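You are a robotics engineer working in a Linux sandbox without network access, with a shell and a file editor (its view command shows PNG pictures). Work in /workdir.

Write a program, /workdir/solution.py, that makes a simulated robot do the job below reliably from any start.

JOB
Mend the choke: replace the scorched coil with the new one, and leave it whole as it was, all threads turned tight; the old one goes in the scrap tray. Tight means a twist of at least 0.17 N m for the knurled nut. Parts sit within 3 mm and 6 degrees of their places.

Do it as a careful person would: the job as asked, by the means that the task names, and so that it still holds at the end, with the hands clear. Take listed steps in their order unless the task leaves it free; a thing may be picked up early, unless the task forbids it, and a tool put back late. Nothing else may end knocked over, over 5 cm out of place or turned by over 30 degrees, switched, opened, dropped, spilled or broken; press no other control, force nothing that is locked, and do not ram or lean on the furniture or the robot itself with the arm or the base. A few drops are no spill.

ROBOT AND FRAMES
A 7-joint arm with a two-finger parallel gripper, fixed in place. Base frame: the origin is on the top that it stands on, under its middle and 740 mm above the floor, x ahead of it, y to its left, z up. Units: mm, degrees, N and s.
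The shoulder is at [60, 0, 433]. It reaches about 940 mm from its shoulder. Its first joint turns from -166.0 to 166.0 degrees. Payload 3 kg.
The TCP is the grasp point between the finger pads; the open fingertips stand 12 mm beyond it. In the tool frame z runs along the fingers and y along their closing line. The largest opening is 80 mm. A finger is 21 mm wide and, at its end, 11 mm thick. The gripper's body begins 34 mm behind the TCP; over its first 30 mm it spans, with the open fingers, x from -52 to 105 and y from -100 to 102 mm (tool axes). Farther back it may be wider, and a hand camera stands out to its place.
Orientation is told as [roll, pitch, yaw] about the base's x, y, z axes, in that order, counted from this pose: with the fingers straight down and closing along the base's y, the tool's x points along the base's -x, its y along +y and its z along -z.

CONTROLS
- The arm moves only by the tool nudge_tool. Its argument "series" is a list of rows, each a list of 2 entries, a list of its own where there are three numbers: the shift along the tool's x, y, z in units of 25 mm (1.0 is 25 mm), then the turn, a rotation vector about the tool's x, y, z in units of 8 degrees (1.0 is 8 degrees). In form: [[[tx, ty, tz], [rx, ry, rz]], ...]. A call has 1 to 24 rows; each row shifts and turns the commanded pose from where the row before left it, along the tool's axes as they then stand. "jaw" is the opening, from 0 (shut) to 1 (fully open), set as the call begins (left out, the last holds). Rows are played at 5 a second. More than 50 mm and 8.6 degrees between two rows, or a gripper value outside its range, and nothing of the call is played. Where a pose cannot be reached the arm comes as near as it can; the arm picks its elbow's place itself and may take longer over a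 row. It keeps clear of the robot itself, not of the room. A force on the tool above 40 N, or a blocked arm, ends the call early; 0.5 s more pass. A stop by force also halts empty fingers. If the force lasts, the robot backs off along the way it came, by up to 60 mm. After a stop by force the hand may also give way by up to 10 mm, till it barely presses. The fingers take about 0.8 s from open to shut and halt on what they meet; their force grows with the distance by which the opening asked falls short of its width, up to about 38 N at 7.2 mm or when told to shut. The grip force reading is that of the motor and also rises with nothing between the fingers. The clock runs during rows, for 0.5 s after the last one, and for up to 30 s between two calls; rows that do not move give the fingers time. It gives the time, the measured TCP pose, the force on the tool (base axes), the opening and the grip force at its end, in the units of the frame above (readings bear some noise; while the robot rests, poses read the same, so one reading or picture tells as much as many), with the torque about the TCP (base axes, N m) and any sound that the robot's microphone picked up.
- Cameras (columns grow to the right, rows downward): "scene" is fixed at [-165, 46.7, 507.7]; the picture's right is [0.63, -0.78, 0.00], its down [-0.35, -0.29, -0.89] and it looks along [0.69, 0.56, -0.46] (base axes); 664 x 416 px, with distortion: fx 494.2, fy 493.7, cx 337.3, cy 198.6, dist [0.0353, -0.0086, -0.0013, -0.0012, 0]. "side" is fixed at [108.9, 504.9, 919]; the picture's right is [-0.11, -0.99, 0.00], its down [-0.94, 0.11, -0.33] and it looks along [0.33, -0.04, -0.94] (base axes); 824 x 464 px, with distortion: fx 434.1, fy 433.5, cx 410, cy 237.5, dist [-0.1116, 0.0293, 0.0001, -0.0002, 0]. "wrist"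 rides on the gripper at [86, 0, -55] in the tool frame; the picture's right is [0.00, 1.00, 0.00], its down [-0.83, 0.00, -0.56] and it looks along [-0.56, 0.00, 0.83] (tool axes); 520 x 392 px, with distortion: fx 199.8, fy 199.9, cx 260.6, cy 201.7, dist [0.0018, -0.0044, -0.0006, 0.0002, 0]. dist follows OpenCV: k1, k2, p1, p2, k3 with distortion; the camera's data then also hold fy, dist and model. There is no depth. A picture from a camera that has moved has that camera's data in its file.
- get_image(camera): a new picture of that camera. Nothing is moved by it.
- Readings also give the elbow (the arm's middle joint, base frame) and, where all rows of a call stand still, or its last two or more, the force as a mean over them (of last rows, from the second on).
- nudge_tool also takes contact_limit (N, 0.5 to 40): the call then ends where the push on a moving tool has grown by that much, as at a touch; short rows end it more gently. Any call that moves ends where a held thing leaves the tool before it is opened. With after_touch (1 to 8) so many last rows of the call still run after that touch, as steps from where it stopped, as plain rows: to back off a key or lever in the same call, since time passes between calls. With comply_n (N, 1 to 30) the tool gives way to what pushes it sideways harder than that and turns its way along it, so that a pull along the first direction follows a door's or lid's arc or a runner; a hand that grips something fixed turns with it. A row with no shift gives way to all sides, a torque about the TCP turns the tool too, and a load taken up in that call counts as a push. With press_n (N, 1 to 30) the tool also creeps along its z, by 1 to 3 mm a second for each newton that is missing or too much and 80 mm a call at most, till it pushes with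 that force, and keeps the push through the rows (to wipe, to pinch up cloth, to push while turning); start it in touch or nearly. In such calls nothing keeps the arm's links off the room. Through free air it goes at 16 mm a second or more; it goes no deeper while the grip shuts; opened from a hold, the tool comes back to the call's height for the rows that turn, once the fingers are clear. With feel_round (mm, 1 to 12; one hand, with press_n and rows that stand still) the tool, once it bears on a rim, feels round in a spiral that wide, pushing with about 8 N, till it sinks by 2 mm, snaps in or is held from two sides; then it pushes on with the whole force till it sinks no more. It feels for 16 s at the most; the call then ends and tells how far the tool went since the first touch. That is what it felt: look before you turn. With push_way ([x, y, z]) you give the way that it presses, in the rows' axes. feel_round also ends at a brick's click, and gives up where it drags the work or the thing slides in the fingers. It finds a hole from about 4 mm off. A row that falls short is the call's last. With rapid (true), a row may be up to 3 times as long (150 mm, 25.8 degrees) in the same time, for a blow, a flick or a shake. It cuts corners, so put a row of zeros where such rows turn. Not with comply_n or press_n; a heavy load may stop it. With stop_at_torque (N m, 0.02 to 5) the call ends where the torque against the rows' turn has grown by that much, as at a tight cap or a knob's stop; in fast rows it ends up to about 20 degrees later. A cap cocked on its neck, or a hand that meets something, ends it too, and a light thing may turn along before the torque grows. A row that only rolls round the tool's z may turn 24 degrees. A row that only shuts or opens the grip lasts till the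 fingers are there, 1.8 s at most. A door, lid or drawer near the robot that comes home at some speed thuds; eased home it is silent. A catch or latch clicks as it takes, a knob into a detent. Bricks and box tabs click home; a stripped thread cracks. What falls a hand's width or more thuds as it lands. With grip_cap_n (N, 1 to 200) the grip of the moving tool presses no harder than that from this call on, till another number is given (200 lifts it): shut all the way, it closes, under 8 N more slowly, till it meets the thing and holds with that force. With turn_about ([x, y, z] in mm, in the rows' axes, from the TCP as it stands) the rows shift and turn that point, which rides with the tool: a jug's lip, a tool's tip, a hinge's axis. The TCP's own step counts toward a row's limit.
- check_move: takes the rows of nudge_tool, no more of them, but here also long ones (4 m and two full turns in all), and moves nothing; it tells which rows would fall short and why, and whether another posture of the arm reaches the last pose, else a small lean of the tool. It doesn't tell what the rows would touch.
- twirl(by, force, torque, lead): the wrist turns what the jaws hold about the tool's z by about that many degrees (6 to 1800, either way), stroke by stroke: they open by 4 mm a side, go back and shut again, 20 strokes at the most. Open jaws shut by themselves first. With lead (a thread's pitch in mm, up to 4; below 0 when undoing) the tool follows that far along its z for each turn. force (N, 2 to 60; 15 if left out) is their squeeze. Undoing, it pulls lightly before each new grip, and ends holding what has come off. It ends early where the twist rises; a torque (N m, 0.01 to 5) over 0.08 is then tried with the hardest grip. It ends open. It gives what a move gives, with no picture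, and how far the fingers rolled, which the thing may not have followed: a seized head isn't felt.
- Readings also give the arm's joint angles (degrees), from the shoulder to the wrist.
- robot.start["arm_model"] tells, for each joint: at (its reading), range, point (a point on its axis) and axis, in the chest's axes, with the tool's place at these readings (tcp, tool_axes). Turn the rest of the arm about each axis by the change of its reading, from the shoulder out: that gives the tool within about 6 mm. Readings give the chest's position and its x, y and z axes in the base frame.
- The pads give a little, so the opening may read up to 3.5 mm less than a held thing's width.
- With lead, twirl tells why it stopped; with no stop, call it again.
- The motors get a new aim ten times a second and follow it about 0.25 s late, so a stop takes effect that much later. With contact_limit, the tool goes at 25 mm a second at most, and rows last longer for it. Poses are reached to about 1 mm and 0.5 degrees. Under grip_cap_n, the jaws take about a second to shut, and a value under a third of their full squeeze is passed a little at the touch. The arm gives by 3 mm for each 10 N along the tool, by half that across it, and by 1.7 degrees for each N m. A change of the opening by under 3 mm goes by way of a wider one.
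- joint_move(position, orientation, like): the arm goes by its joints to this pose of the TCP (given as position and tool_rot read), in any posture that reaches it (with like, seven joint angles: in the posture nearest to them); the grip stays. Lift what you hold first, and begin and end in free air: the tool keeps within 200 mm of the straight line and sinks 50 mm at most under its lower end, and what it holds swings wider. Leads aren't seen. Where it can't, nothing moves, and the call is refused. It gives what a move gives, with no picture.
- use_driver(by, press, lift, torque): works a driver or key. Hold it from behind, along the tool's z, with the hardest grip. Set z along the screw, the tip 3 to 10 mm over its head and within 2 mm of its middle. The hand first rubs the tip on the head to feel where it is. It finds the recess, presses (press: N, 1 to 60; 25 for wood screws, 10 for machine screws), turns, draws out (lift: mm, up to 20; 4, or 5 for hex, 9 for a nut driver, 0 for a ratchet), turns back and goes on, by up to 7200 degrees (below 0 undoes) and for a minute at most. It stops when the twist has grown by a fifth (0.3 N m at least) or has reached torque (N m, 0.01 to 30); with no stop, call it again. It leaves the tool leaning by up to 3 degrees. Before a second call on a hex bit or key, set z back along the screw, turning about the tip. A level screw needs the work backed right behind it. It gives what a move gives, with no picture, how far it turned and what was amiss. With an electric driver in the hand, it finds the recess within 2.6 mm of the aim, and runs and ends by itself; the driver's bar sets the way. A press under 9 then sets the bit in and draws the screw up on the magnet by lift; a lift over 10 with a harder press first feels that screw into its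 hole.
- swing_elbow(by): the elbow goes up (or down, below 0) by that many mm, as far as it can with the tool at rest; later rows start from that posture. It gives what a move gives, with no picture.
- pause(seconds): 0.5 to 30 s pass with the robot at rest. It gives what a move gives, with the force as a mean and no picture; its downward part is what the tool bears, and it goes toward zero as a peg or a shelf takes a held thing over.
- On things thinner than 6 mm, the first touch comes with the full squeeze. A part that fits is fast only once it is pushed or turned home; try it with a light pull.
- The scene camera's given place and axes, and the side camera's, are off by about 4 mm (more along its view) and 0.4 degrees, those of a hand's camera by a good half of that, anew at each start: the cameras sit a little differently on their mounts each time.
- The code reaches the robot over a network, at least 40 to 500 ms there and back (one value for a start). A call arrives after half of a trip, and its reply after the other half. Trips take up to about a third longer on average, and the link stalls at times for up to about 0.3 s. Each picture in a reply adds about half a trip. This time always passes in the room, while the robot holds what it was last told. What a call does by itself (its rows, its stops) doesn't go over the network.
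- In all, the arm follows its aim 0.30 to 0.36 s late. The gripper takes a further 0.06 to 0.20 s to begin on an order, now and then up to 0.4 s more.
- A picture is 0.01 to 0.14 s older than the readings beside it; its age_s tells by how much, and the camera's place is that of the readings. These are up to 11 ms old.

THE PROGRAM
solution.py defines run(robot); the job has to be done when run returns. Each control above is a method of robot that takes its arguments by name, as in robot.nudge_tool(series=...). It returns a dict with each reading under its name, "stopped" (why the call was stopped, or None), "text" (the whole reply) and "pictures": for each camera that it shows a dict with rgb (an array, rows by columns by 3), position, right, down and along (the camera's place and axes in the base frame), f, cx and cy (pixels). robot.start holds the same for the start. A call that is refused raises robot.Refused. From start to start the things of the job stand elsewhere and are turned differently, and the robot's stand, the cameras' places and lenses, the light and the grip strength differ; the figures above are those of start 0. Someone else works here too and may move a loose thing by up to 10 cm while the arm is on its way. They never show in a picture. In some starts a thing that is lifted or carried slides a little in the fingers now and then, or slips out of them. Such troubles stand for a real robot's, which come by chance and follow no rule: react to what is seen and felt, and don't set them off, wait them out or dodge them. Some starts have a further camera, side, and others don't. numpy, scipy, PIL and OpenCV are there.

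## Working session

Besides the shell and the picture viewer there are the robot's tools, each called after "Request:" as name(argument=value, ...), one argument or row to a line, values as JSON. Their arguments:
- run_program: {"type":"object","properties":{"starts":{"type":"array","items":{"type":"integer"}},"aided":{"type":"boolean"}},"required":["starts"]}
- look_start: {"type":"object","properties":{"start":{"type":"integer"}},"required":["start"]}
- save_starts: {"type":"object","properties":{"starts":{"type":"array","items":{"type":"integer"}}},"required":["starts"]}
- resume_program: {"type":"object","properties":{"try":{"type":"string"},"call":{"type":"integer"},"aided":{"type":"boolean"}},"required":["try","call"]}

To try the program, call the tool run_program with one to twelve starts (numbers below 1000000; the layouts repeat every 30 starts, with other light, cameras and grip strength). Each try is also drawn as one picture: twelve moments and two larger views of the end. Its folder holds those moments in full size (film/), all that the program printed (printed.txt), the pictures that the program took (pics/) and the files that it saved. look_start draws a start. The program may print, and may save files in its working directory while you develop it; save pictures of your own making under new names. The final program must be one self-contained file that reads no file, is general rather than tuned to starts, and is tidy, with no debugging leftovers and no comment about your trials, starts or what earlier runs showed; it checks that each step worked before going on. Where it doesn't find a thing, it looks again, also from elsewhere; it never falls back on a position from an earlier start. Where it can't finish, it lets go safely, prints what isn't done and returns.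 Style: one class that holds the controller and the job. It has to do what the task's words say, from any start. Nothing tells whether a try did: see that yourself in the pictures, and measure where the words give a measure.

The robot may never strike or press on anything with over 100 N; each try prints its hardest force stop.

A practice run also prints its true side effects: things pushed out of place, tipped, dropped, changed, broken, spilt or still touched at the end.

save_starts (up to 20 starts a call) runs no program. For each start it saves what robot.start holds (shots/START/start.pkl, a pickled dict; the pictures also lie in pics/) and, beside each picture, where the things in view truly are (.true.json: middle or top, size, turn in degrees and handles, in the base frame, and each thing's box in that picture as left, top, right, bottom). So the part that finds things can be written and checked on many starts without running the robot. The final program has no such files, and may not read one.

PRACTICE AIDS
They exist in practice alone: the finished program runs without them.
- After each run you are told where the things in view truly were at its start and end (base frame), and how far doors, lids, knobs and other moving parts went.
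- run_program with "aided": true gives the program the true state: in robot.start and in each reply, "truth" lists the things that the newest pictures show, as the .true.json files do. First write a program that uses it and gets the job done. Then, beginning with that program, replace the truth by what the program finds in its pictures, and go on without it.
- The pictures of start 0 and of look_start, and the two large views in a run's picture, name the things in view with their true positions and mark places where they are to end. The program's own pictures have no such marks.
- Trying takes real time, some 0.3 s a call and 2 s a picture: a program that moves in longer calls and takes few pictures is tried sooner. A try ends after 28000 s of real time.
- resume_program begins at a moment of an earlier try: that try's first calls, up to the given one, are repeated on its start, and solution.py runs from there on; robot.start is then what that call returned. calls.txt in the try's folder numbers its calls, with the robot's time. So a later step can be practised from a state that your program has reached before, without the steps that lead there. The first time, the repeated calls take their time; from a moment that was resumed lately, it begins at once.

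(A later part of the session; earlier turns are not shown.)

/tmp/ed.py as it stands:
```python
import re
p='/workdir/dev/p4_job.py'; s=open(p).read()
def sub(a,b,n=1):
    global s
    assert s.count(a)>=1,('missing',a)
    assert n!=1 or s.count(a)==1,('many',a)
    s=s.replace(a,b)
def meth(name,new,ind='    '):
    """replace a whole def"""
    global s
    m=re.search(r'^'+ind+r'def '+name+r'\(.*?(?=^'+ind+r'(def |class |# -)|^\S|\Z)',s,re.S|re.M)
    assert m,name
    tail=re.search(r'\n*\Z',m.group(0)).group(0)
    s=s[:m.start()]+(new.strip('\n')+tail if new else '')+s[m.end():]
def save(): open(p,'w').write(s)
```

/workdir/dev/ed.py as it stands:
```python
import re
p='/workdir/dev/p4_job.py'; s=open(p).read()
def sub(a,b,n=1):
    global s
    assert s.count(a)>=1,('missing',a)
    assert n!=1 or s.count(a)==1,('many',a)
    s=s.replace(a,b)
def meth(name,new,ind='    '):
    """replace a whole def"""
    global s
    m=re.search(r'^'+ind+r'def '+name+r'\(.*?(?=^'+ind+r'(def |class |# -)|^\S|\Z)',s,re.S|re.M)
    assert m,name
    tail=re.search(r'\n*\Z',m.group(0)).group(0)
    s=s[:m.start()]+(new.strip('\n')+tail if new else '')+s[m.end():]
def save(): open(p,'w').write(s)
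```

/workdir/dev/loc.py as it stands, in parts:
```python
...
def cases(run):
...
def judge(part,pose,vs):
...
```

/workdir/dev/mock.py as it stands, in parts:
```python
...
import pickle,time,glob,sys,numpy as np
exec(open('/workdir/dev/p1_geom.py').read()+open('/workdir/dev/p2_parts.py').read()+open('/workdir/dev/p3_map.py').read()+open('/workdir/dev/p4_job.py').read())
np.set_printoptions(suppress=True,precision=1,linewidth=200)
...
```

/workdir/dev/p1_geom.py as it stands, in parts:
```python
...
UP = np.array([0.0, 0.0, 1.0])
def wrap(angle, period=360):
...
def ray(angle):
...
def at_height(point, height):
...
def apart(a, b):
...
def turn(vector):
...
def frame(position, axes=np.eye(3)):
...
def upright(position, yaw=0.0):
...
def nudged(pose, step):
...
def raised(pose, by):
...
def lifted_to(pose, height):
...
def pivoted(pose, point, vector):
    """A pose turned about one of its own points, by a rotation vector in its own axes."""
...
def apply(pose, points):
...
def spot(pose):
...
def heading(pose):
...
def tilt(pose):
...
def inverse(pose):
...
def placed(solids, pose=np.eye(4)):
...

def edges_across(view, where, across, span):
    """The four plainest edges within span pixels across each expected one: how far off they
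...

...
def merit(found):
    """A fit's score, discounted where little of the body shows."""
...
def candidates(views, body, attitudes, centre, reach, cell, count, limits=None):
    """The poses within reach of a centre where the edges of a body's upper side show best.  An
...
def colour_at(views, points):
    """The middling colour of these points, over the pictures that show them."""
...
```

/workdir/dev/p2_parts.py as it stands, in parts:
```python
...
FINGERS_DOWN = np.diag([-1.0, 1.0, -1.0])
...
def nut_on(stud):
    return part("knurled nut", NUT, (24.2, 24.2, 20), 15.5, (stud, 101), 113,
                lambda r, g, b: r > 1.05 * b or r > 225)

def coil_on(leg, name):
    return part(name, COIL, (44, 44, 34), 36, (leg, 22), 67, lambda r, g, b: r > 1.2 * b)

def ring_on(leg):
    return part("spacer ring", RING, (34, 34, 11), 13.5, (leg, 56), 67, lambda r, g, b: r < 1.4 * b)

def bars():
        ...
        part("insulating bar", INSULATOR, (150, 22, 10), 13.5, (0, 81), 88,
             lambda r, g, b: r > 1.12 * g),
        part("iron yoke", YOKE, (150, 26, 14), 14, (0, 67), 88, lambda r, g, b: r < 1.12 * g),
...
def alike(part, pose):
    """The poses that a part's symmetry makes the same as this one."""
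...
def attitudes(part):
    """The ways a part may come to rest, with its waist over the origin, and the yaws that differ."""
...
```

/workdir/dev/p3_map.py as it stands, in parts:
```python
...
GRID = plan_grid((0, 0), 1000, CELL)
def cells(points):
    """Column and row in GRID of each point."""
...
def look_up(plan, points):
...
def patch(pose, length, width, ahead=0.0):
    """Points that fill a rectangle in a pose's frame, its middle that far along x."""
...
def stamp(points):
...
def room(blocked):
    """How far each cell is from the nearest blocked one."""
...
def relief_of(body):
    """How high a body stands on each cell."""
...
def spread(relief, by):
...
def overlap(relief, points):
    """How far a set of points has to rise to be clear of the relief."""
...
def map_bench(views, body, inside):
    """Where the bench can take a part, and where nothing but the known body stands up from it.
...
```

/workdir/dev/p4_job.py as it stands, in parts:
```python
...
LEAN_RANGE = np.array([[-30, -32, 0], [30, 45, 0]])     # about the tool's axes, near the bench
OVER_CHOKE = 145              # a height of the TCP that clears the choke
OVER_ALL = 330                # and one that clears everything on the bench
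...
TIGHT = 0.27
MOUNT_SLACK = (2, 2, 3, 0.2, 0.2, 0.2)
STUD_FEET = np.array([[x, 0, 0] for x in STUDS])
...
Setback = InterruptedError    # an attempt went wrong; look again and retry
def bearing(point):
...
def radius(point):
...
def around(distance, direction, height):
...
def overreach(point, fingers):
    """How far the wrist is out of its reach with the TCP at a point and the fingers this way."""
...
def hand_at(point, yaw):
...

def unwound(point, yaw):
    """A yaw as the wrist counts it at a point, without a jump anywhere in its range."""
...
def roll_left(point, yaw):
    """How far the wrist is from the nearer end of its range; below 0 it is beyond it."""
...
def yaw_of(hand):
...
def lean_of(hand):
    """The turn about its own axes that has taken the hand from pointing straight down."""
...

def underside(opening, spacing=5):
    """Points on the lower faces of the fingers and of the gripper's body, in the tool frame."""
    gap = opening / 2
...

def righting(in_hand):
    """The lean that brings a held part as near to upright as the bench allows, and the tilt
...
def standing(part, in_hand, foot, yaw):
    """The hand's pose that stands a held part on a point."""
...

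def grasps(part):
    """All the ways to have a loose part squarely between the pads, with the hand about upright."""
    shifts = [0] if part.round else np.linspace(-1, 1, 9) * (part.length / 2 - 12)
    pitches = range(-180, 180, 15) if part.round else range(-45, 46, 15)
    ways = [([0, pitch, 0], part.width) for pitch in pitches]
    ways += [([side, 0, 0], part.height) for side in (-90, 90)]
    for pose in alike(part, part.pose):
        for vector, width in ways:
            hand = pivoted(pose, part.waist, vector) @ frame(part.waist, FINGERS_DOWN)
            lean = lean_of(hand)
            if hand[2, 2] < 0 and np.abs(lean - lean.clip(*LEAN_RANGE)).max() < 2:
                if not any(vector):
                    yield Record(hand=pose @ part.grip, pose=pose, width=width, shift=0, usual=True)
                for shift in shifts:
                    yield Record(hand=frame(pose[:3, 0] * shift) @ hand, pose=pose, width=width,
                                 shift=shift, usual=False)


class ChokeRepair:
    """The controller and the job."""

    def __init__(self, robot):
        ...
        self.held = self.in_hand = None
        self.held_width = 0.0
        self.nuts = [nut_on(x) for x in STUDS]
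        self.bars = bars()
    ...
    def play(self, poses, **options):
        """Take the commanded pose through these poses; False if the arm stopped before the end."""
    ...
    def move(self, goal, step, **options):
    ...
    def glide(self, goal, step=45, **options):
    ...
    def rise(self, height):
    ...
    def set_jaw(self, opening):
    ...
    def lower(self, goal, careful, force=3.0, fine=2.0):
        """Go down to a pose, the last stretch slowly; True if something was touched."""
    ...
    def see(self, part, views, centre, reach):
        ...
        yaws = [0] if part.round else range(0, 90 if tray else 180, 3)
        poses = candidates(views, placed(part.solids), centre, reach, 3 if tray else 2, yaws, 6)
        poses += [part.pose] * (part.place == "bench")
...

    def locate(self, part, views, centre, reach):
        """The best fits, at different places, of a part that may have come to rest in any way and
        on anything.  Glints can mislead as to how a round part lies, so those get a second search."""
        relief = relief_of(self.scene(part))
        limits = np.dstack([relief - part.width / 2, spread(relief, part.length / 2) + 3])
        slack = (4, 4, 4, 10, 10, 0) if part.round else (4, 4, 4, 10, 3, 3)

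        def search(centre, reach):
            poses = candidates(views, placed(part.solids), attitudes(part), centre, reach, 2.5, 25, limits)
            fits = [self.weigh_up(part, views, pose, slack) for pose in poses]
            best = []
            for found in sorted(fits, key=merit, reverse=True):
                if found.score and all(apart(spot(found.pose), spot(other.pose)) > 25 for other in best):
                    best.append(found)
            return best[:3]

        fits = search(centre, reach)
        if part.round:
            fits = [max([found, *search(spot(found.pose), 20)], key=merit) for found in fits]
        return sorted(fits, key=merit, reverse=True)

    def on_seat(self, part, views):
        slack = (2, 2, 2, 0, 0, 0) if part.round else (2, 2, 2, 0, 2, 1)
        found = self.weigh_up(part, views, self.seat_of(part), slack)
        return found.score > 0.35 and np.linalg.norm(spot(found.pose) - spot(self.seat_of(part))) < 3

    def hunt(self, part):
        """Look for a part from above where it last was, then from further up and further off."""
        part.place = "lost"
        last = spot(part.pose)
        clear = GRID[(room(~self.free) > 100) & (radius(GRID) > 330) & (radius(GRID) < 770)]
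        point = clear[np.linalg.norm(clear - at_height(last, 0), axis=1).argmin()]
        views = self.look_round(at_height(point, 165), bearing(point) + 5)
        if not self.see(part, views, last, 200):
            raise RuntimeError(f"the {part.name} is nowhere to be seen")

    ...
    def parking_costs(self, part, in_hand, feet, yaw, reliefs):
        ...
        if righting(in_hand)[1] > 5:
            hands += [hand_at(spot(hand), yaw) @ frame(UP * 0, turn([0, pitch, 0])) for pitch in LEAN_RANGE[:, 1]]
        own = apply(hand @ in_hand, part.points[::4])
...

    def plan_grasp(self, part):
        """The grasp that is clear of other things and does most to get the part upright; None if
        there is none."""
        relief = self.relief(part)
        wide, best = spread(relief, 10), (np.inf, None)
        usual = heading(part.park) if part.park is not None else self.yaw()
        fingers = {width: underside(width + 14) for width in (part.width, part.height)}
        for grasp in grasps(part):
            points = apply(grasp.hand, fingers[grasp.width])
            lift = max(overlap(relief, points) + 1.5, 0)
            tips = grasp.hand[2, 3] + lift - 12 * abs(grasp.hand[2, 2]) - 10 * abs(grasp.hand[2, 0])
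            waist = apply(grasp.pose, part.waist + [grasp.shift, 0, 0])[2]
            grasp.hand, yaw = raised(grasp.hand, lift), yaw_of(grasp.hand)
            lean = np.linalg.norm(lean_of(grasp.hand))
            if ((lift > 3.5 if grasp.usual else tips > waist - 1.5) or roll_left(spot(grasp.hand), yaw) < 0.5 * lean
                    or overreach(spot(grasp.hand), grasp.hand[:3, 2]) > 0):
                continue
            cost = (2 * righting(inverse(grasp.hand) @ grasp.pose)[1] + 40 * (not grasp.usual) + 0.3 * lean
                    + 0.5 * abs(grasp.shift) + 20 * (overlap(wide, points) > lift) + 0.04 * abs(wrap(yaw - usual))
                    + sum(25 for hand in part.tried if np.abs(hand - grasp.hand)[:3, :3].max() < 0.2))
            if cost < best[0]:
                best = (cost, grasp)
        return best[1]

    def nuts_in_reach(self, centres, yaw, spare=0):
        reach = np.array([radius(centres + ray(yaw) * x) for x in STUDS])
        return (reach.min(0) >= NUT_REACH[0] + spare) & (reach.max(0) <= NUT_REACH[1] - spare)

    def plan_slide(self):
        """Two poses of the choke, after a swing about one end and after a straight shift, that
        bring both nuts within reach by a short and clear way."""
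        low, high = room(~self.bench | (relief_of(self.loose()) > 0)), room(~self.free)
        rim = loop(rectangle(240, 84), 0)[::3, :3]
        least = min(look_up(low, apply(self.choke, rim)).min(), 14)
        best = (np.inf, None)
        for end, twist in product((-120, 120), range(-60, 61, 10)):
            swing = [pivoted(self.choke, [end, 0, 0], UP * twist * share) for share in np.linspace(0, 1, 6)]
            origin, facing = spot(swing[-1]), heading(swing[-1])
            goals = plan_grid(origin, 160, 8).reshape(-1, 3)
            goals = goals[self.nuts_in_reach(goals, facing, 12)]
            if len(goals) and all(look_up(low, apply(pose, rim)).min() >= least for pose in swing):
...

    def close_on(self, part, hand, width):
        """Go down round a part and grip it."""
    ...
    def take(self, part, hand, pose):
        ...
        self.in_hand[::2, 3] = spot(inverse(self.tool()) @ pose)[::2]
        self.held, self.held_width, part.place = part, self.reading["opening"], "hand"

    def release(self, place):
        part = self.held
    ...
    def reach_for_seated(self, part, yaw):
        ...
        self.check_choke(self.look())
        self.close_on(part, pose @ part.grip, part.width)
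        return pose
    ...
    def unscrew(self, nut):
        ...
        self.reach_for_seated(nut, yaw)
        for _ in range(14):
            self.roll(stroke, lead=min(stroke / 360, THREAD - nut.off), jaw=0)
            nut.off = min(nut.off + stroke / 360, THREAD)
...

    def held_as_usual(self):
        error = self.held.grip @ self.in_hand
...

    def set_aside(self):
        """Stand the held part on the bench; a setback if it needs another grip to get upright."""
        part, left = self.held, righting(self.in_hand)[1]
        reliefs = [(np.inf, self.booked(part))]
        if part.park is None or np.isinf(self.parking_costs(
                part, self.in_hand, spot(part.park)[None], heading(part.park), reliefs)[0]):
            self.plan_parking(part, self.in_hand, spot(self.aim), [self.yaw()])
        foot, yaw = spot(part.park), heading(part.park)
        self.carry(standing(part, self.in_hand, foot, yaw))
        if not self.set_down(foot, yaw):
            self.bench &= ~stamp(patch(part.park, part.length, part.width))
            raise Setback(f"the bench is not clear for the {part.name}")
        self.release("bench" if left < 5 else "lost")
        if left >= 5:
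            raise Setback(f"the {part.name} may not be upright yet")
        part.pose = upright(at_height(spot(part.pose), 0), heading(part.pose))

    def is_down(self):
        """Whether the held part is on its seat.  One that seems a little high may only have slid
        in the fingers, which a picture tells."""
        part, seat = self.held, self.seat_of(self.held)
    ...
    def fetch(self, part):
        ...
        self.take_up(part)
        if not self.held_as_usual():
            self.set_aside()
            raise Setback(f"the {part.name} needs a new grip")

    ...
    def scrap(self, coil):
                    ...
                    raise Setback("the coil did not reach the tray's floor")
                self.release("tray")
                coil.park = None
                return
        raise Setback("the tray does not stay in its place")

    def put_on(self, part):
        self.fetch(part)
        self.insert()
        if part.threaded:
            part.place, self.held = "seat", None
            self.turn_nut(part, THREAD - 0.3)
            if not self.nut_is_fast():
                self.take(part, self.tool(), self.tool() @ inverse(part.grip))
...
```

```bash
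cd /workdir && python3 - <<'E'
exec(open('dev/ed.py').read())
meth('grasps','''
def grasps(part):
    """All the ways to have a loose part between the pads with the hand about upright.  Their kind
    is "usual" (as on the choke), "square" (pads flat on its sides) or "rough" (just anyhow)."""
    shifts = [0] if part.round else np.linspace(-1, 1, 9) * (part.length / 2 - 12)
    pitches = range(-180, 180, 15) if part.round else range(-45, 46, 15)
    vectors = [[0, pitch, 0] for pitch in pitches] + [[-90, 0, 0], [90, 0, 0]]
    ways = [("square", pose, pivoted(pose, part.waist, vector) @ frame(part.waist, FINGERS_DOWN))
            for pose in alike(part, part.pose) for vector in vectors]
    ways += [("usual", pose, pose @ part.grip) for pose in alike(part, part.pose)]
    ways += [("rough", part.pose, leaning(apply(part.pose, part.waist), heading(part.pose) + yaw, pitch))
             for yaw in range(0, 360, 15 if part.round else 180) for pitch in range(-30, 46, 15)]
    for kind, pose, hand in ways:
        lean = lean_of(hand)
        if hand[2, 2] < 0 and np.abs(lean - lean.clip(*LEAN_RANGE)).max() < 2:
            width = float(np.ptp(apply(pose, part.points) @ hand[:3, 1]))
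            for shift in [0] if kind == "usual" else shifts:
                yield Record(kind=kind, pose=pose, hand=frame(pose[:3, 0] * shift) @ hand,
                             width=width, shift=shift)
''','')
sub('''def unwound(''','''def leaning(point, yaw, pitch):
    return nudged(hand_at(point, yaw), [0, 0, 0, 0, pitch, 0])


def unwound(''')
sub("hands += [hand_at(spot(hand), yaw) @ frame(UP * 0, turn([0, pitch, 0])) for pitch in LEAN_RANGE[:, 1]]",
    "hands += [leaning(spot(hand), yaw, pitch) for pitch in LEAN_RANGE[:, 1]]")
meth('locate','''
    def locate(self, part, views, centre, reach):
        """The best fits, at different places, of a part that may have come to rest in any way.
        Close by it may lie on anything; what has rolled far is down on the bench.  Glints can
        mislead as to how a round part lies, so those get a second search."""
        relief = relief_of(self.scene(part))
        support = np.minimum(spread(relief, part.length / 2) + 3, 115 if reach < 200 else 5)
        limits = np.dstack([relief - part.width / 2, support])
        slack = (4, 4, 4, 10, 10, 0) if part.round else (4, 4, 4, 10, 3, 3)
        masked = [tinted(view, part.tint) for view in views]

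        def search(centre, reach):
            poses = candidates(masked, placed(part.solids), attitudes(part), centre, reach, 2.5, 25, limits)
            fits = [self.weigh_up(part, views, pose, slack) for pose in poses]
            best = []
            for found in sorted(fits, key=merit, reverse=True):
                if merit(found) > 0.2 and all(apart(spot(found.pose), spot(b.pose)) > 25 for b in best):
                    best.append(found)
            return best[:3]

        fits = search(centre, reach)
        if part.round:
            fits = [max([found, *search(spot(found.pose), 20)], key=merit) for found in fits]
        return sorted(fits, key=merit, reverse=True)

    def settle(self, part, pose):
        """Note where a part has been found."""
        pose = min(alike(part, pose), key=tilt)
        lowest = apply(pose, part.points)[:, 2].min()
        part.pose, part.place = raised(pose, -lowest if lowest < 2 else 1), "astray"
        if tilt(pose) < 6 and lowest < 2:
            part.pose, part.place = upright(at_height(spot(pose), 0), heading(pose)), "bench"
        elif tilt(pose) < (8 if part.round else 3) and np.linalg.norm(spot(part.pose) - spot(self.seat_of(part))) < 3.5:
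            part.place = "seat"
''')
meth('hunt','''
    def look_over(self, point, height):
        """Pictures all round from as nearly above a point as the hand can turn freely."""
        clear = (radius(GRID) > 330) & (radius(GRID) < 800 - height / 4)
        spots = GRID[clear & ((room(~self.free) > 100) | (height >= OVER_ALL))]
        nearest = spots[np.linalg.norm(spots - at_height(point, 0), axis=1).argmin()]
        return self.look_round(at_height(nearest, height), bearing(nearest) + 5)

    def hunt(self, part):
        """Look for a lost part from above where it last was, then from further up and further off."""
        last = apply(part.pose, part.waist)
        stations = [(last, 165, 140), (last, OVER_ALL, 330), (last, 200, 180)]
        stations += [(around(520, np.clip(bearing(last) + side, -100, 95), 0), OVER_ALL, 350) for side in (0, 40, -40)]
        for centre, height, reach in stations:
            for found in self.locate(part, self.look_over(centre, height), centre, reach):
                point = apply(found.pose, part.waist)
                fits = [found]
                if height > 165 or apart(point, centre) > 70:
                    fits = self.locate(part, self.look_over(point, 165), point, 30)
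                if fits and merit(fits[0]) > 0.38:
                    return self.settle(part, fits[0].pose)
        raise RuntimeError(f"the {part.name} is nowhere to be seen")
''')
meth('plan_grasp','''
    def plan_grasp(self, part):
        """The grasp that is clear of other things and does most to get the part upright; None if
        there is none."""
        relief = self.relief(part)
        wide, best = spread(relief, 10), (np.inf, None)
        usual = heading(part.park) if part.park is not None else self.yaw()
        for grasp in grasps(part):
            points = apply(grasp.hand, underside(round(grasp.width) + 14))
            lift = max(overlap(relief, points) + 1.5, 0)
            tips = grasp.hand[2, 3] + lift - 12 * abs(grasp.hand[2, 2]) - 10 * abs(grasp.hand[2, 0])
            waist = apply(grasp.pose, part.waist + [grasp.shift, 0, 0])[2]
            grasp.hand, yaw = raised(grasp.hand, lift), yaw_of(grasp.hand)
            lean = np.linalg.norm(lean_of(grasp.hand))
            if ((lift > 3.5 if grasp.kind == "usual" else tips > waist - 1.5)
                    or roll_left(spot(grasp.hand), yaw) < 0.5 * lean
                    or overreach(spot(grasp.hand), grasp.hand[:3, 2]) > 0):
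                continue
            cost = (2 * righting(inverse(grasp.hand) @ grasp.pose)[1] + GRASP_PRICES[grasp.kind] + 0.3 * lean
                    + 0.5 * abs(grasp.shift) + 20 * (overlap(wide, points) > lift) + 0.04 * abs(wrap(yaw - usual))
                    + 2 * (grasp.width - part.width) * (grasp.kind == "rough") + failures(part, grasp.hand))
            if cost < best[0]:
                best = (cost, grasp)
        return best[1] if best[0] < 700 else None

    def plan_drag(self, part):
        """A pose of the shut fingers on top of a part, and a shift that draws it into the open."""
        relief, fingers = self.relief(part), underside(0)
        wide = spread(relief, 10)
        own, waist = apply(part.pose, part.points), apply(part.pose, part.waist)
        top = at_height(waist, own[np.linalg.norm(own - waist, axis=1) < 35, 2].max())
        hands = [leaning(top, yaw, pitch) @ frame([10 * np.sign(pitch), 0, -12])
                 for yaw in range(0, 360, 15) for pitch in range(-30, 46, 15) if roll_left(top, yaw) > 25]
        hand = min(hands, key=lambda hand: (
            10 * sum(max(overlap(plan, apply(hand, fingers)), 0) for plan in (relief, wide))
            + 0.3 * tilt(hand @ frame(UP * 0, FINGERS_DOWN)) + 60 * overreach(spot(hand), hand[:3, 2])
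            + failures(part, hand)))
        points = np.vstack([own + UP, apply(hand, fingers)])
        shifts = ray(np.arange(0, 360, 15))[:, None] * np.arange(0, 131, 10)[:, None]
        clashes = (look_up(relief, shifts[:, :, None] + points) > points[:, 2]).sum(2)
        rim = look_up(room(~self.bench), waist + shifts)
        blocked = (clashes > clashes[0, 0] + 2) | (overreach(spot(hand) + shifts, hand[:3, 2]) > 3)
        gain = (np.minimum(look_up(room(relief > own[:, 2].min() + 5), waist + shifts), 120)
                + np.minimum(rim, 50) - 0.1 * np.linalg.norm(shifts, axis=2))
        gain[np.maximum.accumulate(blocked, axis=1)] = -np.inf
        gain[:, 0] = -1000
        return hand, shifts.reshape(-1, 3)[gain.argmax()]
''')
sub('''def righting(''','''def failures(part, hand):
    """A price for each time that the hand, turned this way, has failed to get the part."""
    return sum(60 for other in part.tried if np.abs(other - hand)[:3, :3].max() < 0.3)


def righting(''')
sub("def underside(","@cache\ndef underside(")
sub("MOUNT_SLACK = (",'GRASP_PRICES = {"usual": 0, "square": 40, "rough": 200}\nMOUNT_SLACK = (')
meth('close_on','''
    def close_on(self, part, hand, least, most):
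        """Go down round a part and grip it; its width should be between two values."""
        if self.lower(hand, 4, force=5) and self.aim[2, 3] > hand[2, 3] + 3:
            raise Setback(f"the fingers came down on something at the {part.name}")
        self.set_jaw(0)
        if not least - 3 < self.reading["opening"] < most + 1.8:
            raise Setback(f"the fingers did not close on the {part.name}")
''')
sub("self.close_on(part, pose @ part.grip, part.width)","self.close_on(part, pose @ part.grip, part.width, part.width)")
meth('pick_up','''
    def drag(self, part):
        """Draw a part out from where the fingers cannot get round it, by pressing on its top."""
        hand, shift = self.plan_drag(part)
        part.place = "lost"
        part.tried.append(hand)
        self.travel(lifted_to(hand, max(hand[2, 3] + 60, OVER_CHOKE)), jaw=0)
        if self.lower(raised(hand, -8), 14, force=4) and self.aim[2, 3] < hand[2, 3] + 6:
            down = (-self.aim[2, :3]).round(4).tolist()
            self.play([self.aim] * 5, press_n=10, push_way=down)
            self.move(frame(shift) @ self.aim, 5, press_n=10, push_way=down)
            part.pose = frame(shift) @ part.pose
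        self.glide(raised(self.aim, 15), step=5)
        raise Setback(f"the fingers cannot get round the {part.name}")

    def look_closely(self, part, grasp):
        """Correct a grasp of a part on the bench by a picture from just above it."""
        if not self.see(part, [self.look()], spot(grasp.pose), 130):
            part.place = "lost"
            raise Setback(f"the {part.name} is not where it was")
        pose = min(alike(part, part.pose), key=lambda pose: np.abs(pose - grasp.pose)[:3, :3].max())
        if part.round:
            pose = frame(spot(pose), grasp.pose[:3, :3])
        change = pose @ inverse(grasp.pose)
        if apart(spot(pose), spot(grasp.pose)) > 12 or abs(heading(change)) > 8:
            raise Setback(f"the {part.name} had moved")
        grasp.hand, grasp.pose = change @ grasp.hand, pose

    def pick_up(self, part):
        grasp = self.plan_grasp(part)
        if grasp is None:
            self.drag(part)
        self.travel(raised(grasp.hand, 85), jaw=min((grasp.width + 14) / 80, 1))
        if part.place == "bench":
            self.look_closely(part, grasp)
        astray, part.place = part.place == "astray", "lost"
        part.tried.append(grasp.hand)
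        self.close_on(part, grasp.hand, part.height if grasp.kind == "rough" else grasp.width, grasp.width)
        self.take(part, grasp.hand, grasp.pose)
        self.held_as_usual = grasp.kind == "usual"
        if astray and not self.move(raised(self.aim, 25), 5, contact_limit=15):
            self.release("lost")
            raise Setback(f"the {part.name} is caught")
        part.tried.pop()
''')
sub('''        self.held, self.held_width, part.place = part, self.reading["opening"], "hand"
''','''        self.held, self.held_width, part.place = part, self.reading["opening"], "hand"
        self.held_as_usual = True
''')
sub("        self.held_width = 0.0\n","        self.held_width, self.held_as_usual = 0.0, False\n")
meth('held_as_usual','')
sub("if not self.held_as_usual():\n            self.set_aside()\n            raise Setback(f\"the {part.name} needs a new grip\")","if not self.held_as_usual:\n            self.set_aside()")
meth('set_aside','''
    def set_aside(self):
        """Stand the held part on the bench.  After a makeshift grip that is a setback, since the
        part has to be looked at and taken anew."""
        part = self.held
        reliefs = [(np.inf, self.booked(part))]
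        if part.park is None or np.isinf(self.parking_costs(
                part, self.in_hand, spot(part.park)[None], heading(part.park), reliefs)[0]):
            self.plan_parking(part, self.in_hand, spot(self.aim), [self.yaw()])
        foot, yaw = spot(part.park), heading(part.park)
        self.carry(standing(part, self.in_hand, foot, yaw))
        if not self.set_down(foot, yaw):
            self.bench &= ~stamp(patch(part.park, part.length, part.width))
            raise Setback(f"the bench is not clear for the {part.name}")
        if not self.held_as_usual:
            self.release("lost")
            raise Setback(f"the {part.name} needs a new grip")
        self.release("bench")
        part.pose = upright(at_height(spot(part.pose), 0), heading(part.pose))
''')
sub('''    def put_on(self, part):
        self.fetch(part)
''','''    def put_on(self, part):
        if part.place == "lost":
            self.hunt(part)
        if part.place == "seat" and not part.threaded:
            return
        self.fetch(part)
''')
sub('''        poses = candidates(views, placed(part.solids), centre, reach, 3 if tray else 2, yaws, 6)''',
'''        poses = candidates([tinted(view, part.tint) for view in views], placed(part.solids),
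                           [(np.eye(4), yaws)], centre, reach, 3 if tray else 2, 6)''')
sub("for _ in range(14):\n            try:","for _ in range(20):\n            try:")
sub('''                self.release("tray")
                coil.park = None
''','''                self.release("tray")
                self.rise(110)
                if self.weigh_up(coil, [self.look()], coil.pose, (4, 4, 3, 0, 0, 0)).score < 0.3:
                    coil.place = "lost"
                    raise Setback("the coil does not stand in the tray")
                coil.park = None
''')
save()
p='/workdir/dev/p1_geom.py'; s=open(p).read()
sub('''def edges_across(''','''def tinted(view, tint):
    """The same picture, but blank away from what passes a test of red, green and blue."""
    near = cv2.dilate(tint(*view.image.transpose(2, 0, 1)).astype(np.uint8), np.ones((9, 9)))
    return Record(**{**vars(view), "clear": view.clear & near})


def edges_across(''')
save()
p='/workdir/dev/p2_parts.py'; s=open(p).read()
sub("lambda r, g, b: r > 1.05 * b or r > 225","lambda r, g, b: (g > 1.15 * b) & (r < 1.45 * g)")
sub("67, lambda r, g, b: r > 1.2 * b)","67,\n                lambda r, g, b: (r > 1.4 * b) & (g > 1.25 * b))")
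sub("67, lambda r, g, b: r < 1.4 * b)","67,\n                lambda r, g, b: (r < 1.25 * g) & (g < 1.55 * b))")
sub("r > 1.12 * g)","r > 1.2 * g)")
save()
E
grep -n "held_as_usual" dev/p4_job.py | head -20
cat > /tmp/t3.py <<'E'
exec(open('/workdir/dev/loc.py').read())
for run in sys.argv[1:]:
    for j,pt,vs in cases(run):
        if not pt.round: 
            F=[Record(pose=a,score=b,count=c) for a,b,c in pickle.load(open(f'/tmp/F_{run}_{vs[0].e["lost"]}.pkl','rb'))]; F.sort(key=merit,reverse=True); F=F[:1]; t0=0
        else: t0=time.time(); F=j.locate(pt,vs,spot(pt.pose),140); t0=time.time()-t0
        R=[(merit(f),i,*judge(pt,f.pose,vs),f.count) for i,f in enumerate(F)]
        plan=''
        if R and R[0][3]:
            j.aim=vs[-1].tool; j.settle(pt,F[0].pose); t1=time.time(); g=j.plan_grasp(pt) if pt.place!='seat' else 0
            plan=f"{pt.place} {apply(inverse(j.choke),apply(pt.pose,pt.waist)).round()}"
            if g: plan+=f" {g.kind} lean {lean_of(g.hand)[:2].round()} sh {g.shift:.0f} w {g.width:.0f} left {righting(inverse(g.hand)@g.pose)[1]:.0f}"
            elif g is None:
                h,sh=j.plan_drag(pt); plan+=f" DRAG lean {lean_of(h)[1]:.0f} ov {overlap(j.relief(pt),apply(h,underside(0))):.0f} {(j.choke[:3,:3].T@sh).round()}"
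        print(run[9:],pt.name[:8],'OK' if R and R[0][3] else 'BAD',*[f'{r[0]:.2f}' for r in R],R[0][2].split('tilt')[-1] if R else '',plan,flush=True)
E
export OMP_NUM_THREADS=1; (python3 /tmp/t3.py 019_start6 019_start9 019_start11 019_start12 019_start14 > /tmp/o1 2>&1 &) ; python3 /tmp/t3.py 019_start15 019_start17 019_start19 019_start20 > /tmp/o2 2>&1; while pgrep -f t3.py >/dev/null; do sleep 3; done; cat /tmp/o1 /tmp/o2 | sed 's/\[ */[/g; s/  */ /g'
```

```text
159:        self.held_width, self.held_as_usual = 0.0, False
732:        self.held_as_usual = True
823:        self.held_as_usual = grasp.kind == "usual"
858:        if not self.held_as_usual:
954:        if not self.held_as_usual:
6 knurled BAD 
6 knurled OK 0.54 0.53 130/131 z 24 astray [61. 34. 21.] DRAG lean 45 ov 21 [17. 109. 0.]
6 clamp ba OK 0.71 1/0 z 5 bench [59. 135. 5.] usual lean [0. 0.] sh 0 w 24 left 0
6 insulati OK 0.73 0/0 z 5 bench [19. 80. 5.] DRAG lean 15 ov -4 [45. 100. 0.]
6 iron yok BAD 0.29 82/66 z 42 
6 spacer r OK 0.63 0.33 0.33 0/0 z 6 bench [-50. 105. 5.] DRAG lean -15 ov 5 [105. 76. 0.]
6 scorched OK 0.68 0.67 0.25 12/11 z 21 astray [-35. 64. 21.] usual lean [12. -0.] sh 0 w 44 left 0
6 new coil OK 0.70 1/0 z 17 bench [-132. 269. 17.] usual lean [0. 0.] sh 0 w 44 left 0
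9 knurled OK 0.52 179/180 z 10 astray [-163. 61. 6.] DRAG lean -15 ov 63 [78. 104. 0.]
9 knurled OK 0.56 0.29 180/180 z 10 astray [112. 137. 6.] square lean [0. -30.] sh 0 w 24 left 105
9 clamp ba OK 0.74 11/12 z 10 astray [18. 55. 10.] DRAG lean -30 ov -14 [94. 74. 0.]
9 insulati OK 0.64 12/14 z 13 astray [-25. 90. 13.] DRAG lean 0 ov -22 [110. 48. 0.]
9 iron yok OK 0.61 5/5 z 14 bench [-13. 99. 7.] DRAG lean 0 ov -14 [110. 48. 0.]
9 spacer r OK 0.56 0.31 0.29 21/20 z 19 astray [-5. 69. 20.] usual lean [-11. 19.] sh 0 w 34 left 0
9 scorched BAD 0.23 0.20 88/6 z 40 
9 new coil OK 0.62 0.61 0.27 22/23 z 32 astray [14. 47. 33.] square lean [-11. 25.] sh 0 w 44 left 0
11 knurled OK 0.48 0.28 57/55 z 12 astray [-86. 163. 14.] square lean [-0. -12.] sh 0 w 24 left 0
11 knurled OK 0.50 0.39 0.32 2/0 z 111 astray [19. 2. 117.] usual lean [1. -1.] sh 0 w 24 left 0
11 clamp ba OK 0.57 0/0 z 96 seat [0. -1. 97.]
11 new coil BAD 
12 knurled BAD 0.32 0.27 0.23 92/0 z 111 
12 knurled BAD 0.40 0.30 93/90 z 12 
12 clamp ba OK 0.69 1/0 z 5 bench [-7. -66. 5.] DRAG lean -30 ov -6 [29. -28. 0.]
12 insulati OK 0.77 1/0 z 5 bench [9. -138. 5.] usual lean [0. 0.] sh 0 w 22 left 0
12 iron yok OK 0.66 1/0 z 17 astray [-27. -64. 17.] DRAG lean 0 ov -15 [41. -69. 0.]
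12 spacer r OK 0.67 1/0 z 6 bench [-10. -111. 5.] usual lean [0. 0.] sh 0 w 34 left 0
12 scorched OK 0.55 0.53 0.23 90/90 z 32 astray [-22. -100. 32.] square lean [16. -29.] sh 0 w 44 left 15
12 new coil OK 0.63 0.51 0.40 51/52 z 35 astray [-17. -34. 36.] rough lean [0. -30.] sh 0 w 49 left 47
14 knurled OK 0.50 178/180 z 44 astray [-159. 91. 40.] square lean [2. -32.] sh 0 w 24 left 105
14 knurled BAD 0.28 0.28 85/56 z 11 
14 clamp ba OK 0.65 0/0 z 5 bench [-6. 114. 5.] DRAG lean 15 ov -10 [39. 45. 0.]
14 insulati OK 0.60 1/0 z 5 bench [-48. -59. 5.] DRAG lean 15 ov 42 [-123. -42. 0.]
14 iron yok OK 0.54 3/0 z 7 bench [-131. 167. 7.] usual lean [0. 0.] sh 0 w 26 left 0
14 spacer r OK 0.59 0.38 0.29 1/0 z 6 bench [-61. 81. 6.] usual lean [0. 0.] sh 0 w 34 left 0
14 scorched OK 0.55 0.55 0.30 1/0 z 17 bench [31. 76. 17.] usual lean [0. 0.] sh 0 w 44 left 0
14 new coil OK 0.58 0.45 0.45 1/0 z 17 bench [35. 79. 17.] usual lean [0. 0.] sh 0 w 44 left 0
15 knurled BAD 0.35 0.26 76/90 z 17 
15 knurled OK 0.64 144/143 z 15 astray [-17. -46. 12.] rough lean [-0. 45.] sh 0 w 25 left 127
15 clamp ba OK 0.72 0/0 z 5 bench [-3. -78. 5.] DRAG lean 30 ov -10 [36. -35. 0.]
15 insulati OK 0.73 0/0 z 5 bench [-11. 70. 5.] DRAG lean 15 ov -2 [24. 97. 0.]
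15 iron yok OK 0.67 22/24 z 12 astray [-20. 92. 12.] DRAG lean 0 ov -1 [19. 78. 0.]
15 spacer r OK 0.59 0.30 0.30 90/90 z 17 astray [-21. 61. 17.] square lean [-0. 30.] sh 0 w 11 left 60
15 scorched OK 0.64 33/35 z 32 astray [-13. -56. 31.] square lean [-29. 24.] sh 0 w 44 left 0
15 new coil OK 0.73 0.73 0.68 18/18 z 23 astray [-86. 51. 23.] usual lean [-9. 16.] sh 0 w 44 left 0
17 knurled BAD 0.31 0.26 0.24 90/0 z 111 
17 knurled OK 0.45 0.23 96/93 z 20 astray [105. 40. 20.] square lean [16. 35.] sh 0 w 24 left 28
17 clamp ba OK 0.76 0/0 z 5 bench [19. 137. 5.] usual lean [0. 0.] sh 0 w 24 left 0
17 insulati OK 0.68 2/0 z 5 bench [-42. 73. 5.] DRAG lean -30 ov -10 [-14. 69. 0.]
17 iron yok OK 0.63 0/0 z 7 bench [-63. 111. 7.] square lean [0. 30.] sh 16 w 26 left 0
17 spacer r OK 0.62 0.32 0.30 42/41 z 15 astray [-44. 41. 15.] square lean [0. 27.] sh 0 w 34 left 0
17 scorched OK 0.48 0.48 0.27 81/81 z 28 astray [-48. 47. 24.] square lean [10. 30.] sh 0 w 34 left 60
17 new coil OK 0.63 0.50 0.32 25/26 z 25 astray [26. 95. 25.] usual lean [25. -0.] sh 0 w 44 left 0
19 knurled OK 0.48 0.33 0.27 92/90 z 13 astray [-37. -57. 12.] square lean [16. -27.] sh 0 w 24 left 88
19 knurled OK 0.59 0.35 180/180 z 10 astray [105. -84. 6.] square lean [0. -30.] sh 0 w 24 left 105
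19 clamp ba OK 0.76 1/0 z 5 bench [2. -140. 5.] usual lean [0. 0.] sh 0 w 24 left 0
19 insulati OK 0.70 6/5 z 9 bench [54. -82. 5.] square lean [0. 30.] sh 32 w 22 left 0
19 iron yok OK 0.60 29/26 z 12 astray [-68. -84. 12.] DRAG lean 0 ov -25 [32. -84. 0.]
19 spacer r OK 0.62 0.34 0.27 1/0 z 14 astray [55. -36. 14.] DRAG lean 45 ov 34 [-53. -119. 0.]
19 scorched OK 0.54 0.54 84/84 z 31 astray [86. -97. 31.] square lean [0. 39.] sh 0 w 44 left 13
19 new coil OK 0.53 0.47 0.47 90/90 z 32 astray [94. -129. 32.] square lean [31. -27.] sh 0 w 44 left 15
20 knurled OK 0.51 145/147 z 15 astray [-102. 47. 12.] DRAG lean -30 ov -6 [83. 100. 0.]
20 knurled OK 0.55 0.55 0.23 148/147 z 15 astray [93. 47. 12.] square lean [17. 43.] sh 0 w 24 left 133
20 clamp ba OK 0.67 2/0 z 5 bench [10. 106. 5.] square lean [-0. 15.] sh 76 w 24 left 0
20 insulati OK 0.70 0/0 z 5 bench [-130. -60. 5.] DRAG lean 15 ov 24 [-128. 21. 0.]
20 iron yok OK 0.62 15/14 z 29 astray [-142. 115. 29.] usual lean [4. -14.] sh 0 w 26 left 0
20 spacer r OK 0.65 0.31 15/14 z 10 astray [15. 58. 10.] usual lean [-4. 14.] sh 0 w 34 left 0
20 scorched OK 0.64 0.35 25/25 z 32 astray [-92. 53. 32.] square lean [22. -16.] sh 0 w 44 left 0
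20 new coil OK 0.67 0.63 14/14 z 22 astray [-22. 57. 22.] usual lean [0. 14.] sh 0 w 44 left 0
```

```bash
cd /workdir && cat > /tmp/t4.py <<'E'
exec(open('/workdir/dev/loc.py').read())
rows=[]
for run,idx in (('019_start9',0),('019_start14',3),('019_start20',3),('019_start19',6),('019_start6',1),('019_start6',6)):
    for j,pt,vs in cases(run):
        if j.parts[idx] is not pt: continue
        F=pickle.load(open(f'/tmp/F_{run}_{idx}.pkl','rb')); f=max(F,key=lambda f:f[1]*f[2]/(f[2]+100))
        j.aim=vs[-1].tool; j.settle(pt,f[0]); h,sh=j.plan_drag(pt)
        def pic():
            im=np.zeros(j.bench.shape+(3,),np.uint8); im[j.free]=(70,70,70); im[j.bench]+=np.uint8([0,70,0]); im[relief_of(j.scene(pt))>0]=(0,0,255); im[relief_of(placed(pt.solids,pt.pose))>0]=(0,255,255)
            im[stamp(apply(h,underside(0,12)))]=(255,255,255)
            c=cells(spot(pt.pose)); return cv2.resize(im[c[1]-49:c[1]+49,c[0]-49:c[0]+49][::-1],None,fx=3,fy=3,interpolation=0)
        a=pic(); j.free=j.free|map_bench(vs,j.scene(),spot(j.choke))[1]; g=j.plan_grasp(pt); h,sh=j.plan_drag(pt); print(run,pt.name,g and g.kind,overlap(j.relief(pt),apply(h,underside(0))))
        rows.append(np.hstack([a,pic()]+[cv2.resize(draw(v,placed(pt.solids),f[0],1),(390,294)) for v in vs[:3]]))
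cv2.imwrite('/tmp/a.png',np.vstack(rows))
E
python3 /tmp/t4.py
```

```text
019_start9 knurled nut None 62.85557316724353
019_start14 insulating bar None 41.69821410309614
019_start20 insulating bar None 20.49974123342176
019_start19 spacer ring None 33.656656067798146
019_start6 knurled nut None 20.618554307559393
019_start6 spacer ring None 5.477038431953044
```

View /tmp/a.png

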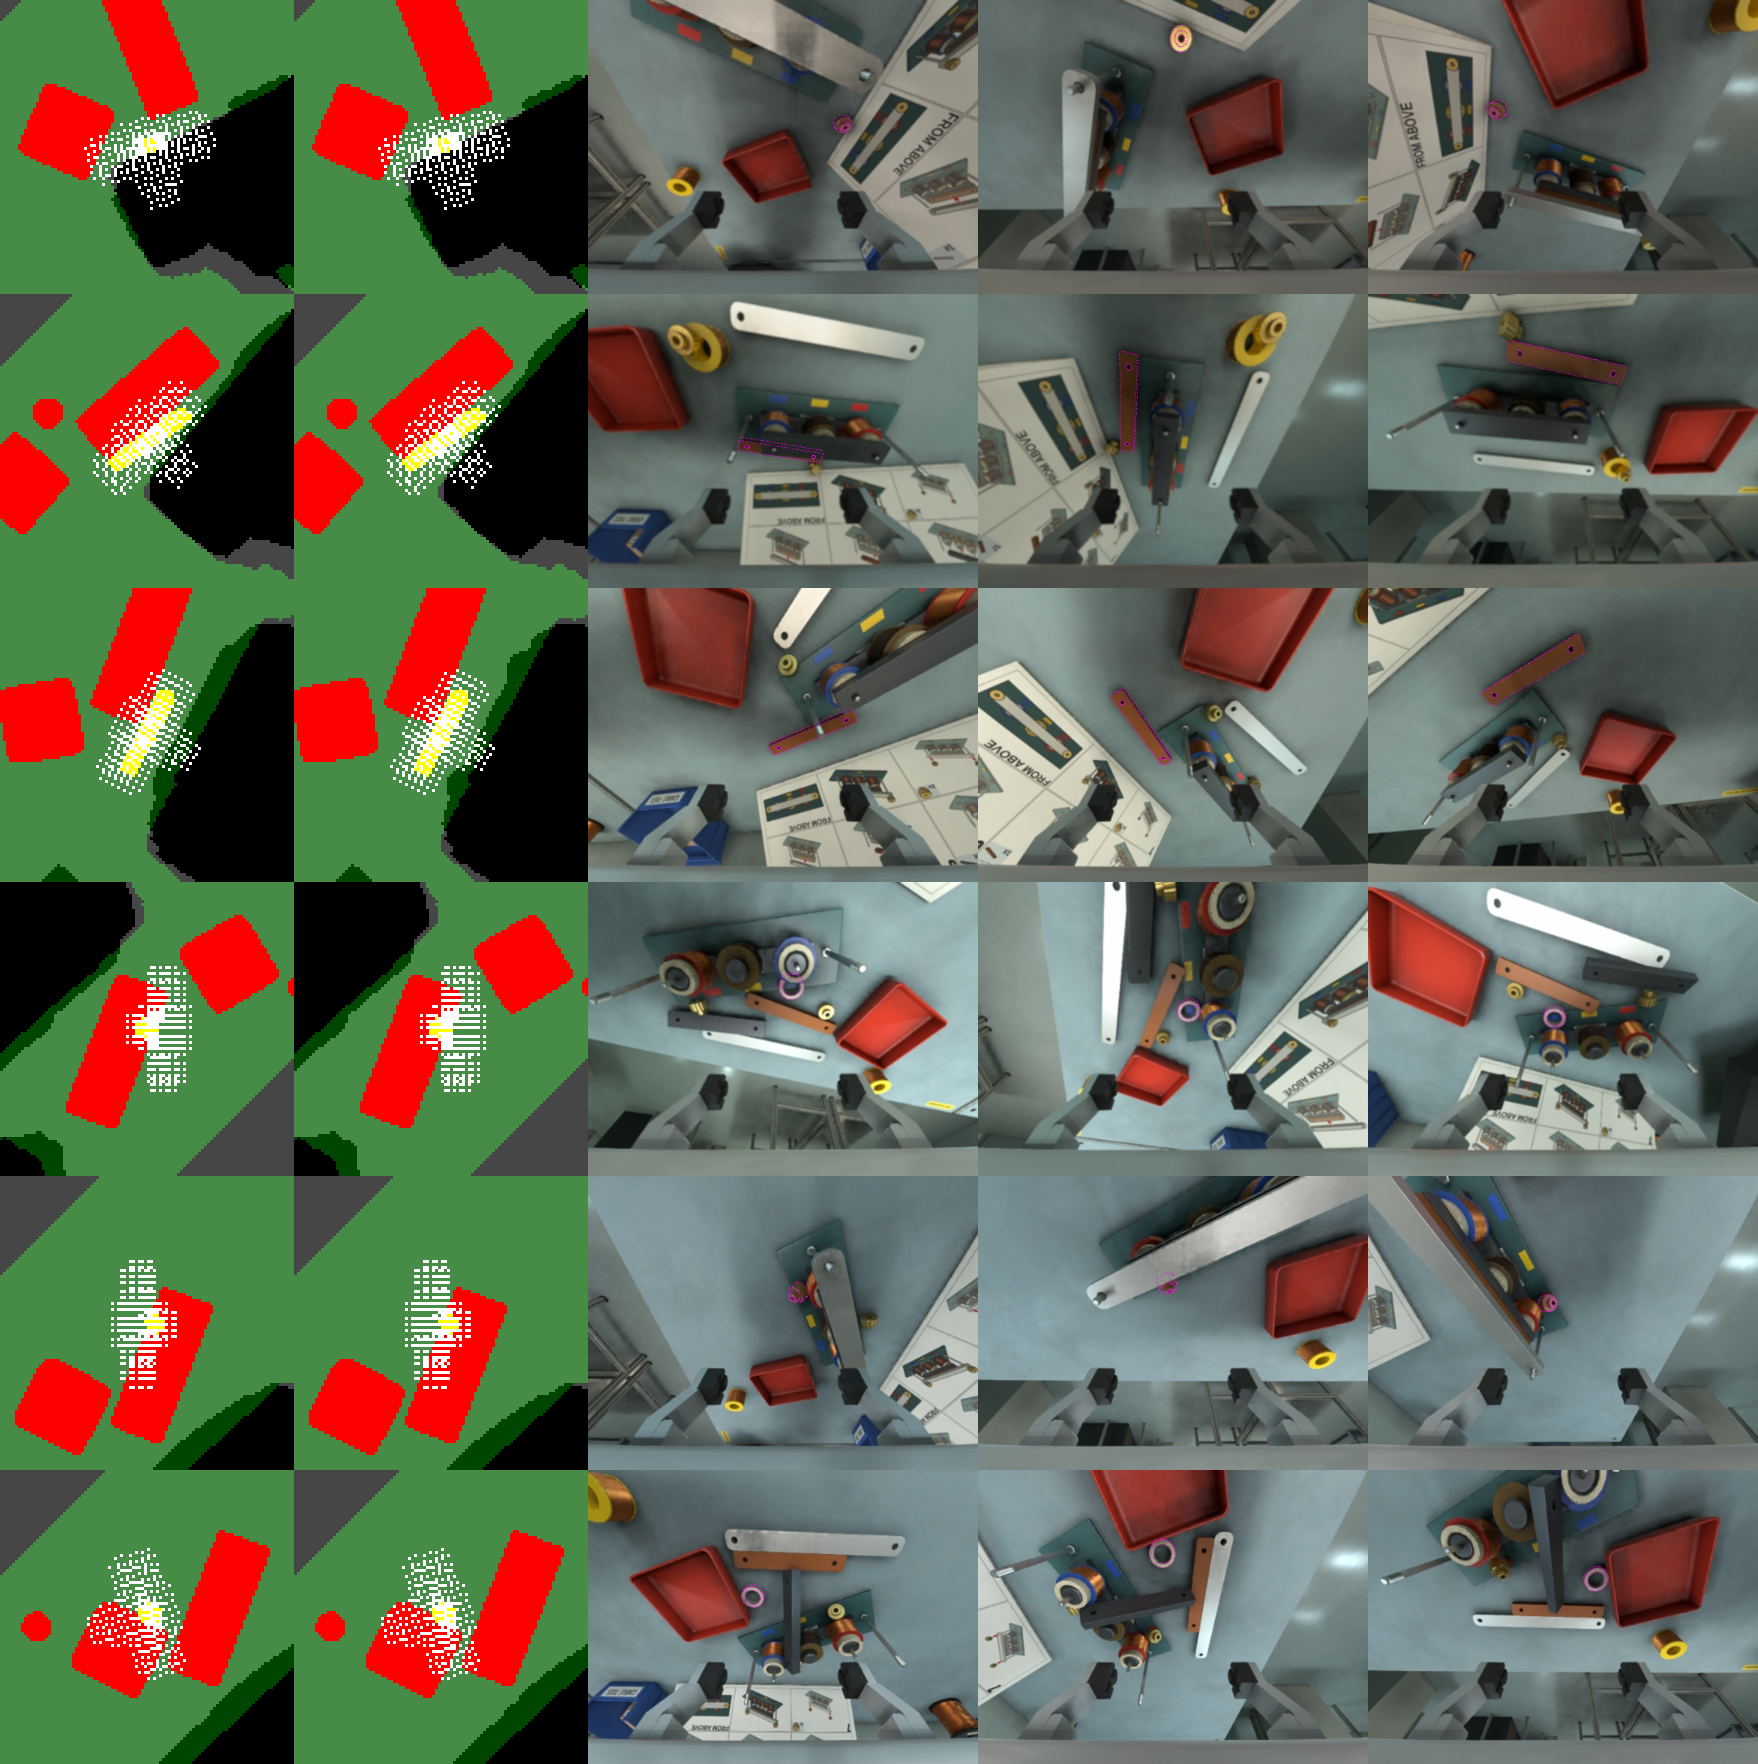

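```bash
cd /workdir && python3 - <<'E'
exec(open('dev/ed.py').read())
sub('''        top = at_height(waist, own[np.linalg.norm(own - waist, axis=1) < 35, 2].max())
        hands = [leaning(top, yaw, pitch) @ frame([10 * np.sign(pitch), 0, -12])
                 for yaw in range(0, 360, 15) for pitch in range(-30, 46, 15) if roll_left(top, yaw) > 25]
        hand = min(hands, key=lambda hand: (
            10 * sum(max(overlap(plan, apply(hand, fingers)), 0) for plan in (relief, wide))
            + 0.3 * tilt(hand @ frame(UP * 0, FINGERS_DOWN)) + 60 * overreach(spot(hand), hand[:3, 2])
            + failures(part, hand)))
''','''        tops = own[own[:, 2] > own[:, 2].max() - 2]
        middle = tops.mean(0)
        tops = [middle, *(top + (middle - top) * 0.25 for top in tops[::1 + len(tops) // 16])]
        hands = [leaning(top, yaw, pitch) @ frame([10 * np.sign(pitch), 0, -12]) for top in tops
                 for yaw in range(0, 360, 15) for pitch in range(-30, 46, 15) if roll_left(top, yaw) > 25]
        hand = min(hands, key=lambda hand: (
            10 * sum(max(overlap(plan, apply(hand, fingers)), 0) for plan in (relief, wide))
            + 0.3 * tilt(hand @ frame(UP * 0, FINGERS_DOWN)) + 0.5 * apart(spot(hand), middle)
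            + 60 * overreach(spot(hand), hand[:3, 2]) + failures(part, hand)))
''')
sub('''        masked = [tinted(view, part.tint) for view in views]

        def search(centre, reach):
            poses = candidates(masked, placed''','''
        def search(shown, centre, reach):
            poses = candidates(shown, placed''')
sub("fits = search(centre, reach)","fits = search([tinted(view, part.tint) for view in views], centre, reach)")
sub("*search(spot(found.pose), 20)]","*search(views, spot(found.pose), 20)]")
save()
E
cat > /tmp/t4.py <<'E'
exec(open('/workdir/dev/loc.py').read())
for run,idx in (('019_start9',0),('019_start14',3),('019_start20',3),('019_start19',6),('019_start6',1),('019_start6',6),('019_start12',1),('019_start14',1),('019_start15',0)):
    for j,pt,vs in cases(run):
        if j.parts[idx] is not pt: continue
        F=pickle.load(open(f'/tmp/F_{run}_{idx}.pkl','rb')); f=max(F,key=lambda f:f[1]*f[2]/(f[2]+100))
        if pt.threaded and run[-1] in '245':
            print([colour_at([v],apply(f[0],pt.face)).round().tolist() for v in vs])
            print([(round(merit(f),2),judge(pt,f.pose,vs)) for f in j.locate(pt,vs,spot(pt.pose),140)]); continue
        j.aim=vs[-1].tool; j.settle(pt,f[0]); t=time.time(); h,sh=j.plan_drag(pt)
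        print(run,pt.name,overlap(j.relief(pt),apply(h,underside(0))).round(),lean_of(h),(j.choke[:3,:3].T@sh).round(),time.time()-t)
E
python3 /tmp/t4.py
```

```text
019_start9 knurled nut 53.0 [  0. -15.   0.] [ 78. 104.   0.] 1.3212575912475586
019_start14 insulating bar 42.0 [ 0. 15. -0.] [-123.  -42.    0.] 1.6741769313812256
019_start20 insulating bar -10.0 [ 0. 45.  0.] [-128.   21.    0.] 1.3105170726776123
019_start19 spacer ring -11.0 [ 0. 45.  0.] [ -53. -119.    0.] 1.6766164302825928
019_start6 knurled nut 7.0 [-0. 45.  0.] [ 17. 109.   0.] 1.194460391998291
019_start6 spacer ring -4.0 [0. 0. 0.] [105.  76.   0.] 1.792259931564331
[[68.0, 70.0, 47.0], [110.0, 96.0, 53.0], [120.0, 106.0, 60.0], [98.0, 97.0, 67.0]]
[(0.4, ('err [-179.8  -55.4   13.2] tilt 93/90 z 12', np.False_)), (0.36, ('err [-128.6  -86.1   43.3] tilt 78/90 z 12', np.False_))]
[[76.0, 68.0, 36.0], [95.0, 84.0, 43.0], [91.0, 85.0, 56.0], [95.0, 97.0, 83.0]]
[(0.36, ('err [-90.4  74.7   9.6] tilt 86/56 z 11', np.False_)), (0.28, ('err [-90.6  74.9   9. ] tilt 85/56 z 11', np.False_))]
[[69.0, 14.0, 8.0], [114.0, 42.0, 34.0], [88.0, 48.0, 41.0], [106.0, 28.0, 18.0]]
[(0.39, ('err [ -6.9 -12.5   6.7] tilt 102/90 z 17', np.False_)), (0.23, ('err [-52.1 188.1  29.3] tilt 83/90 z 17', np.False_))]
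```

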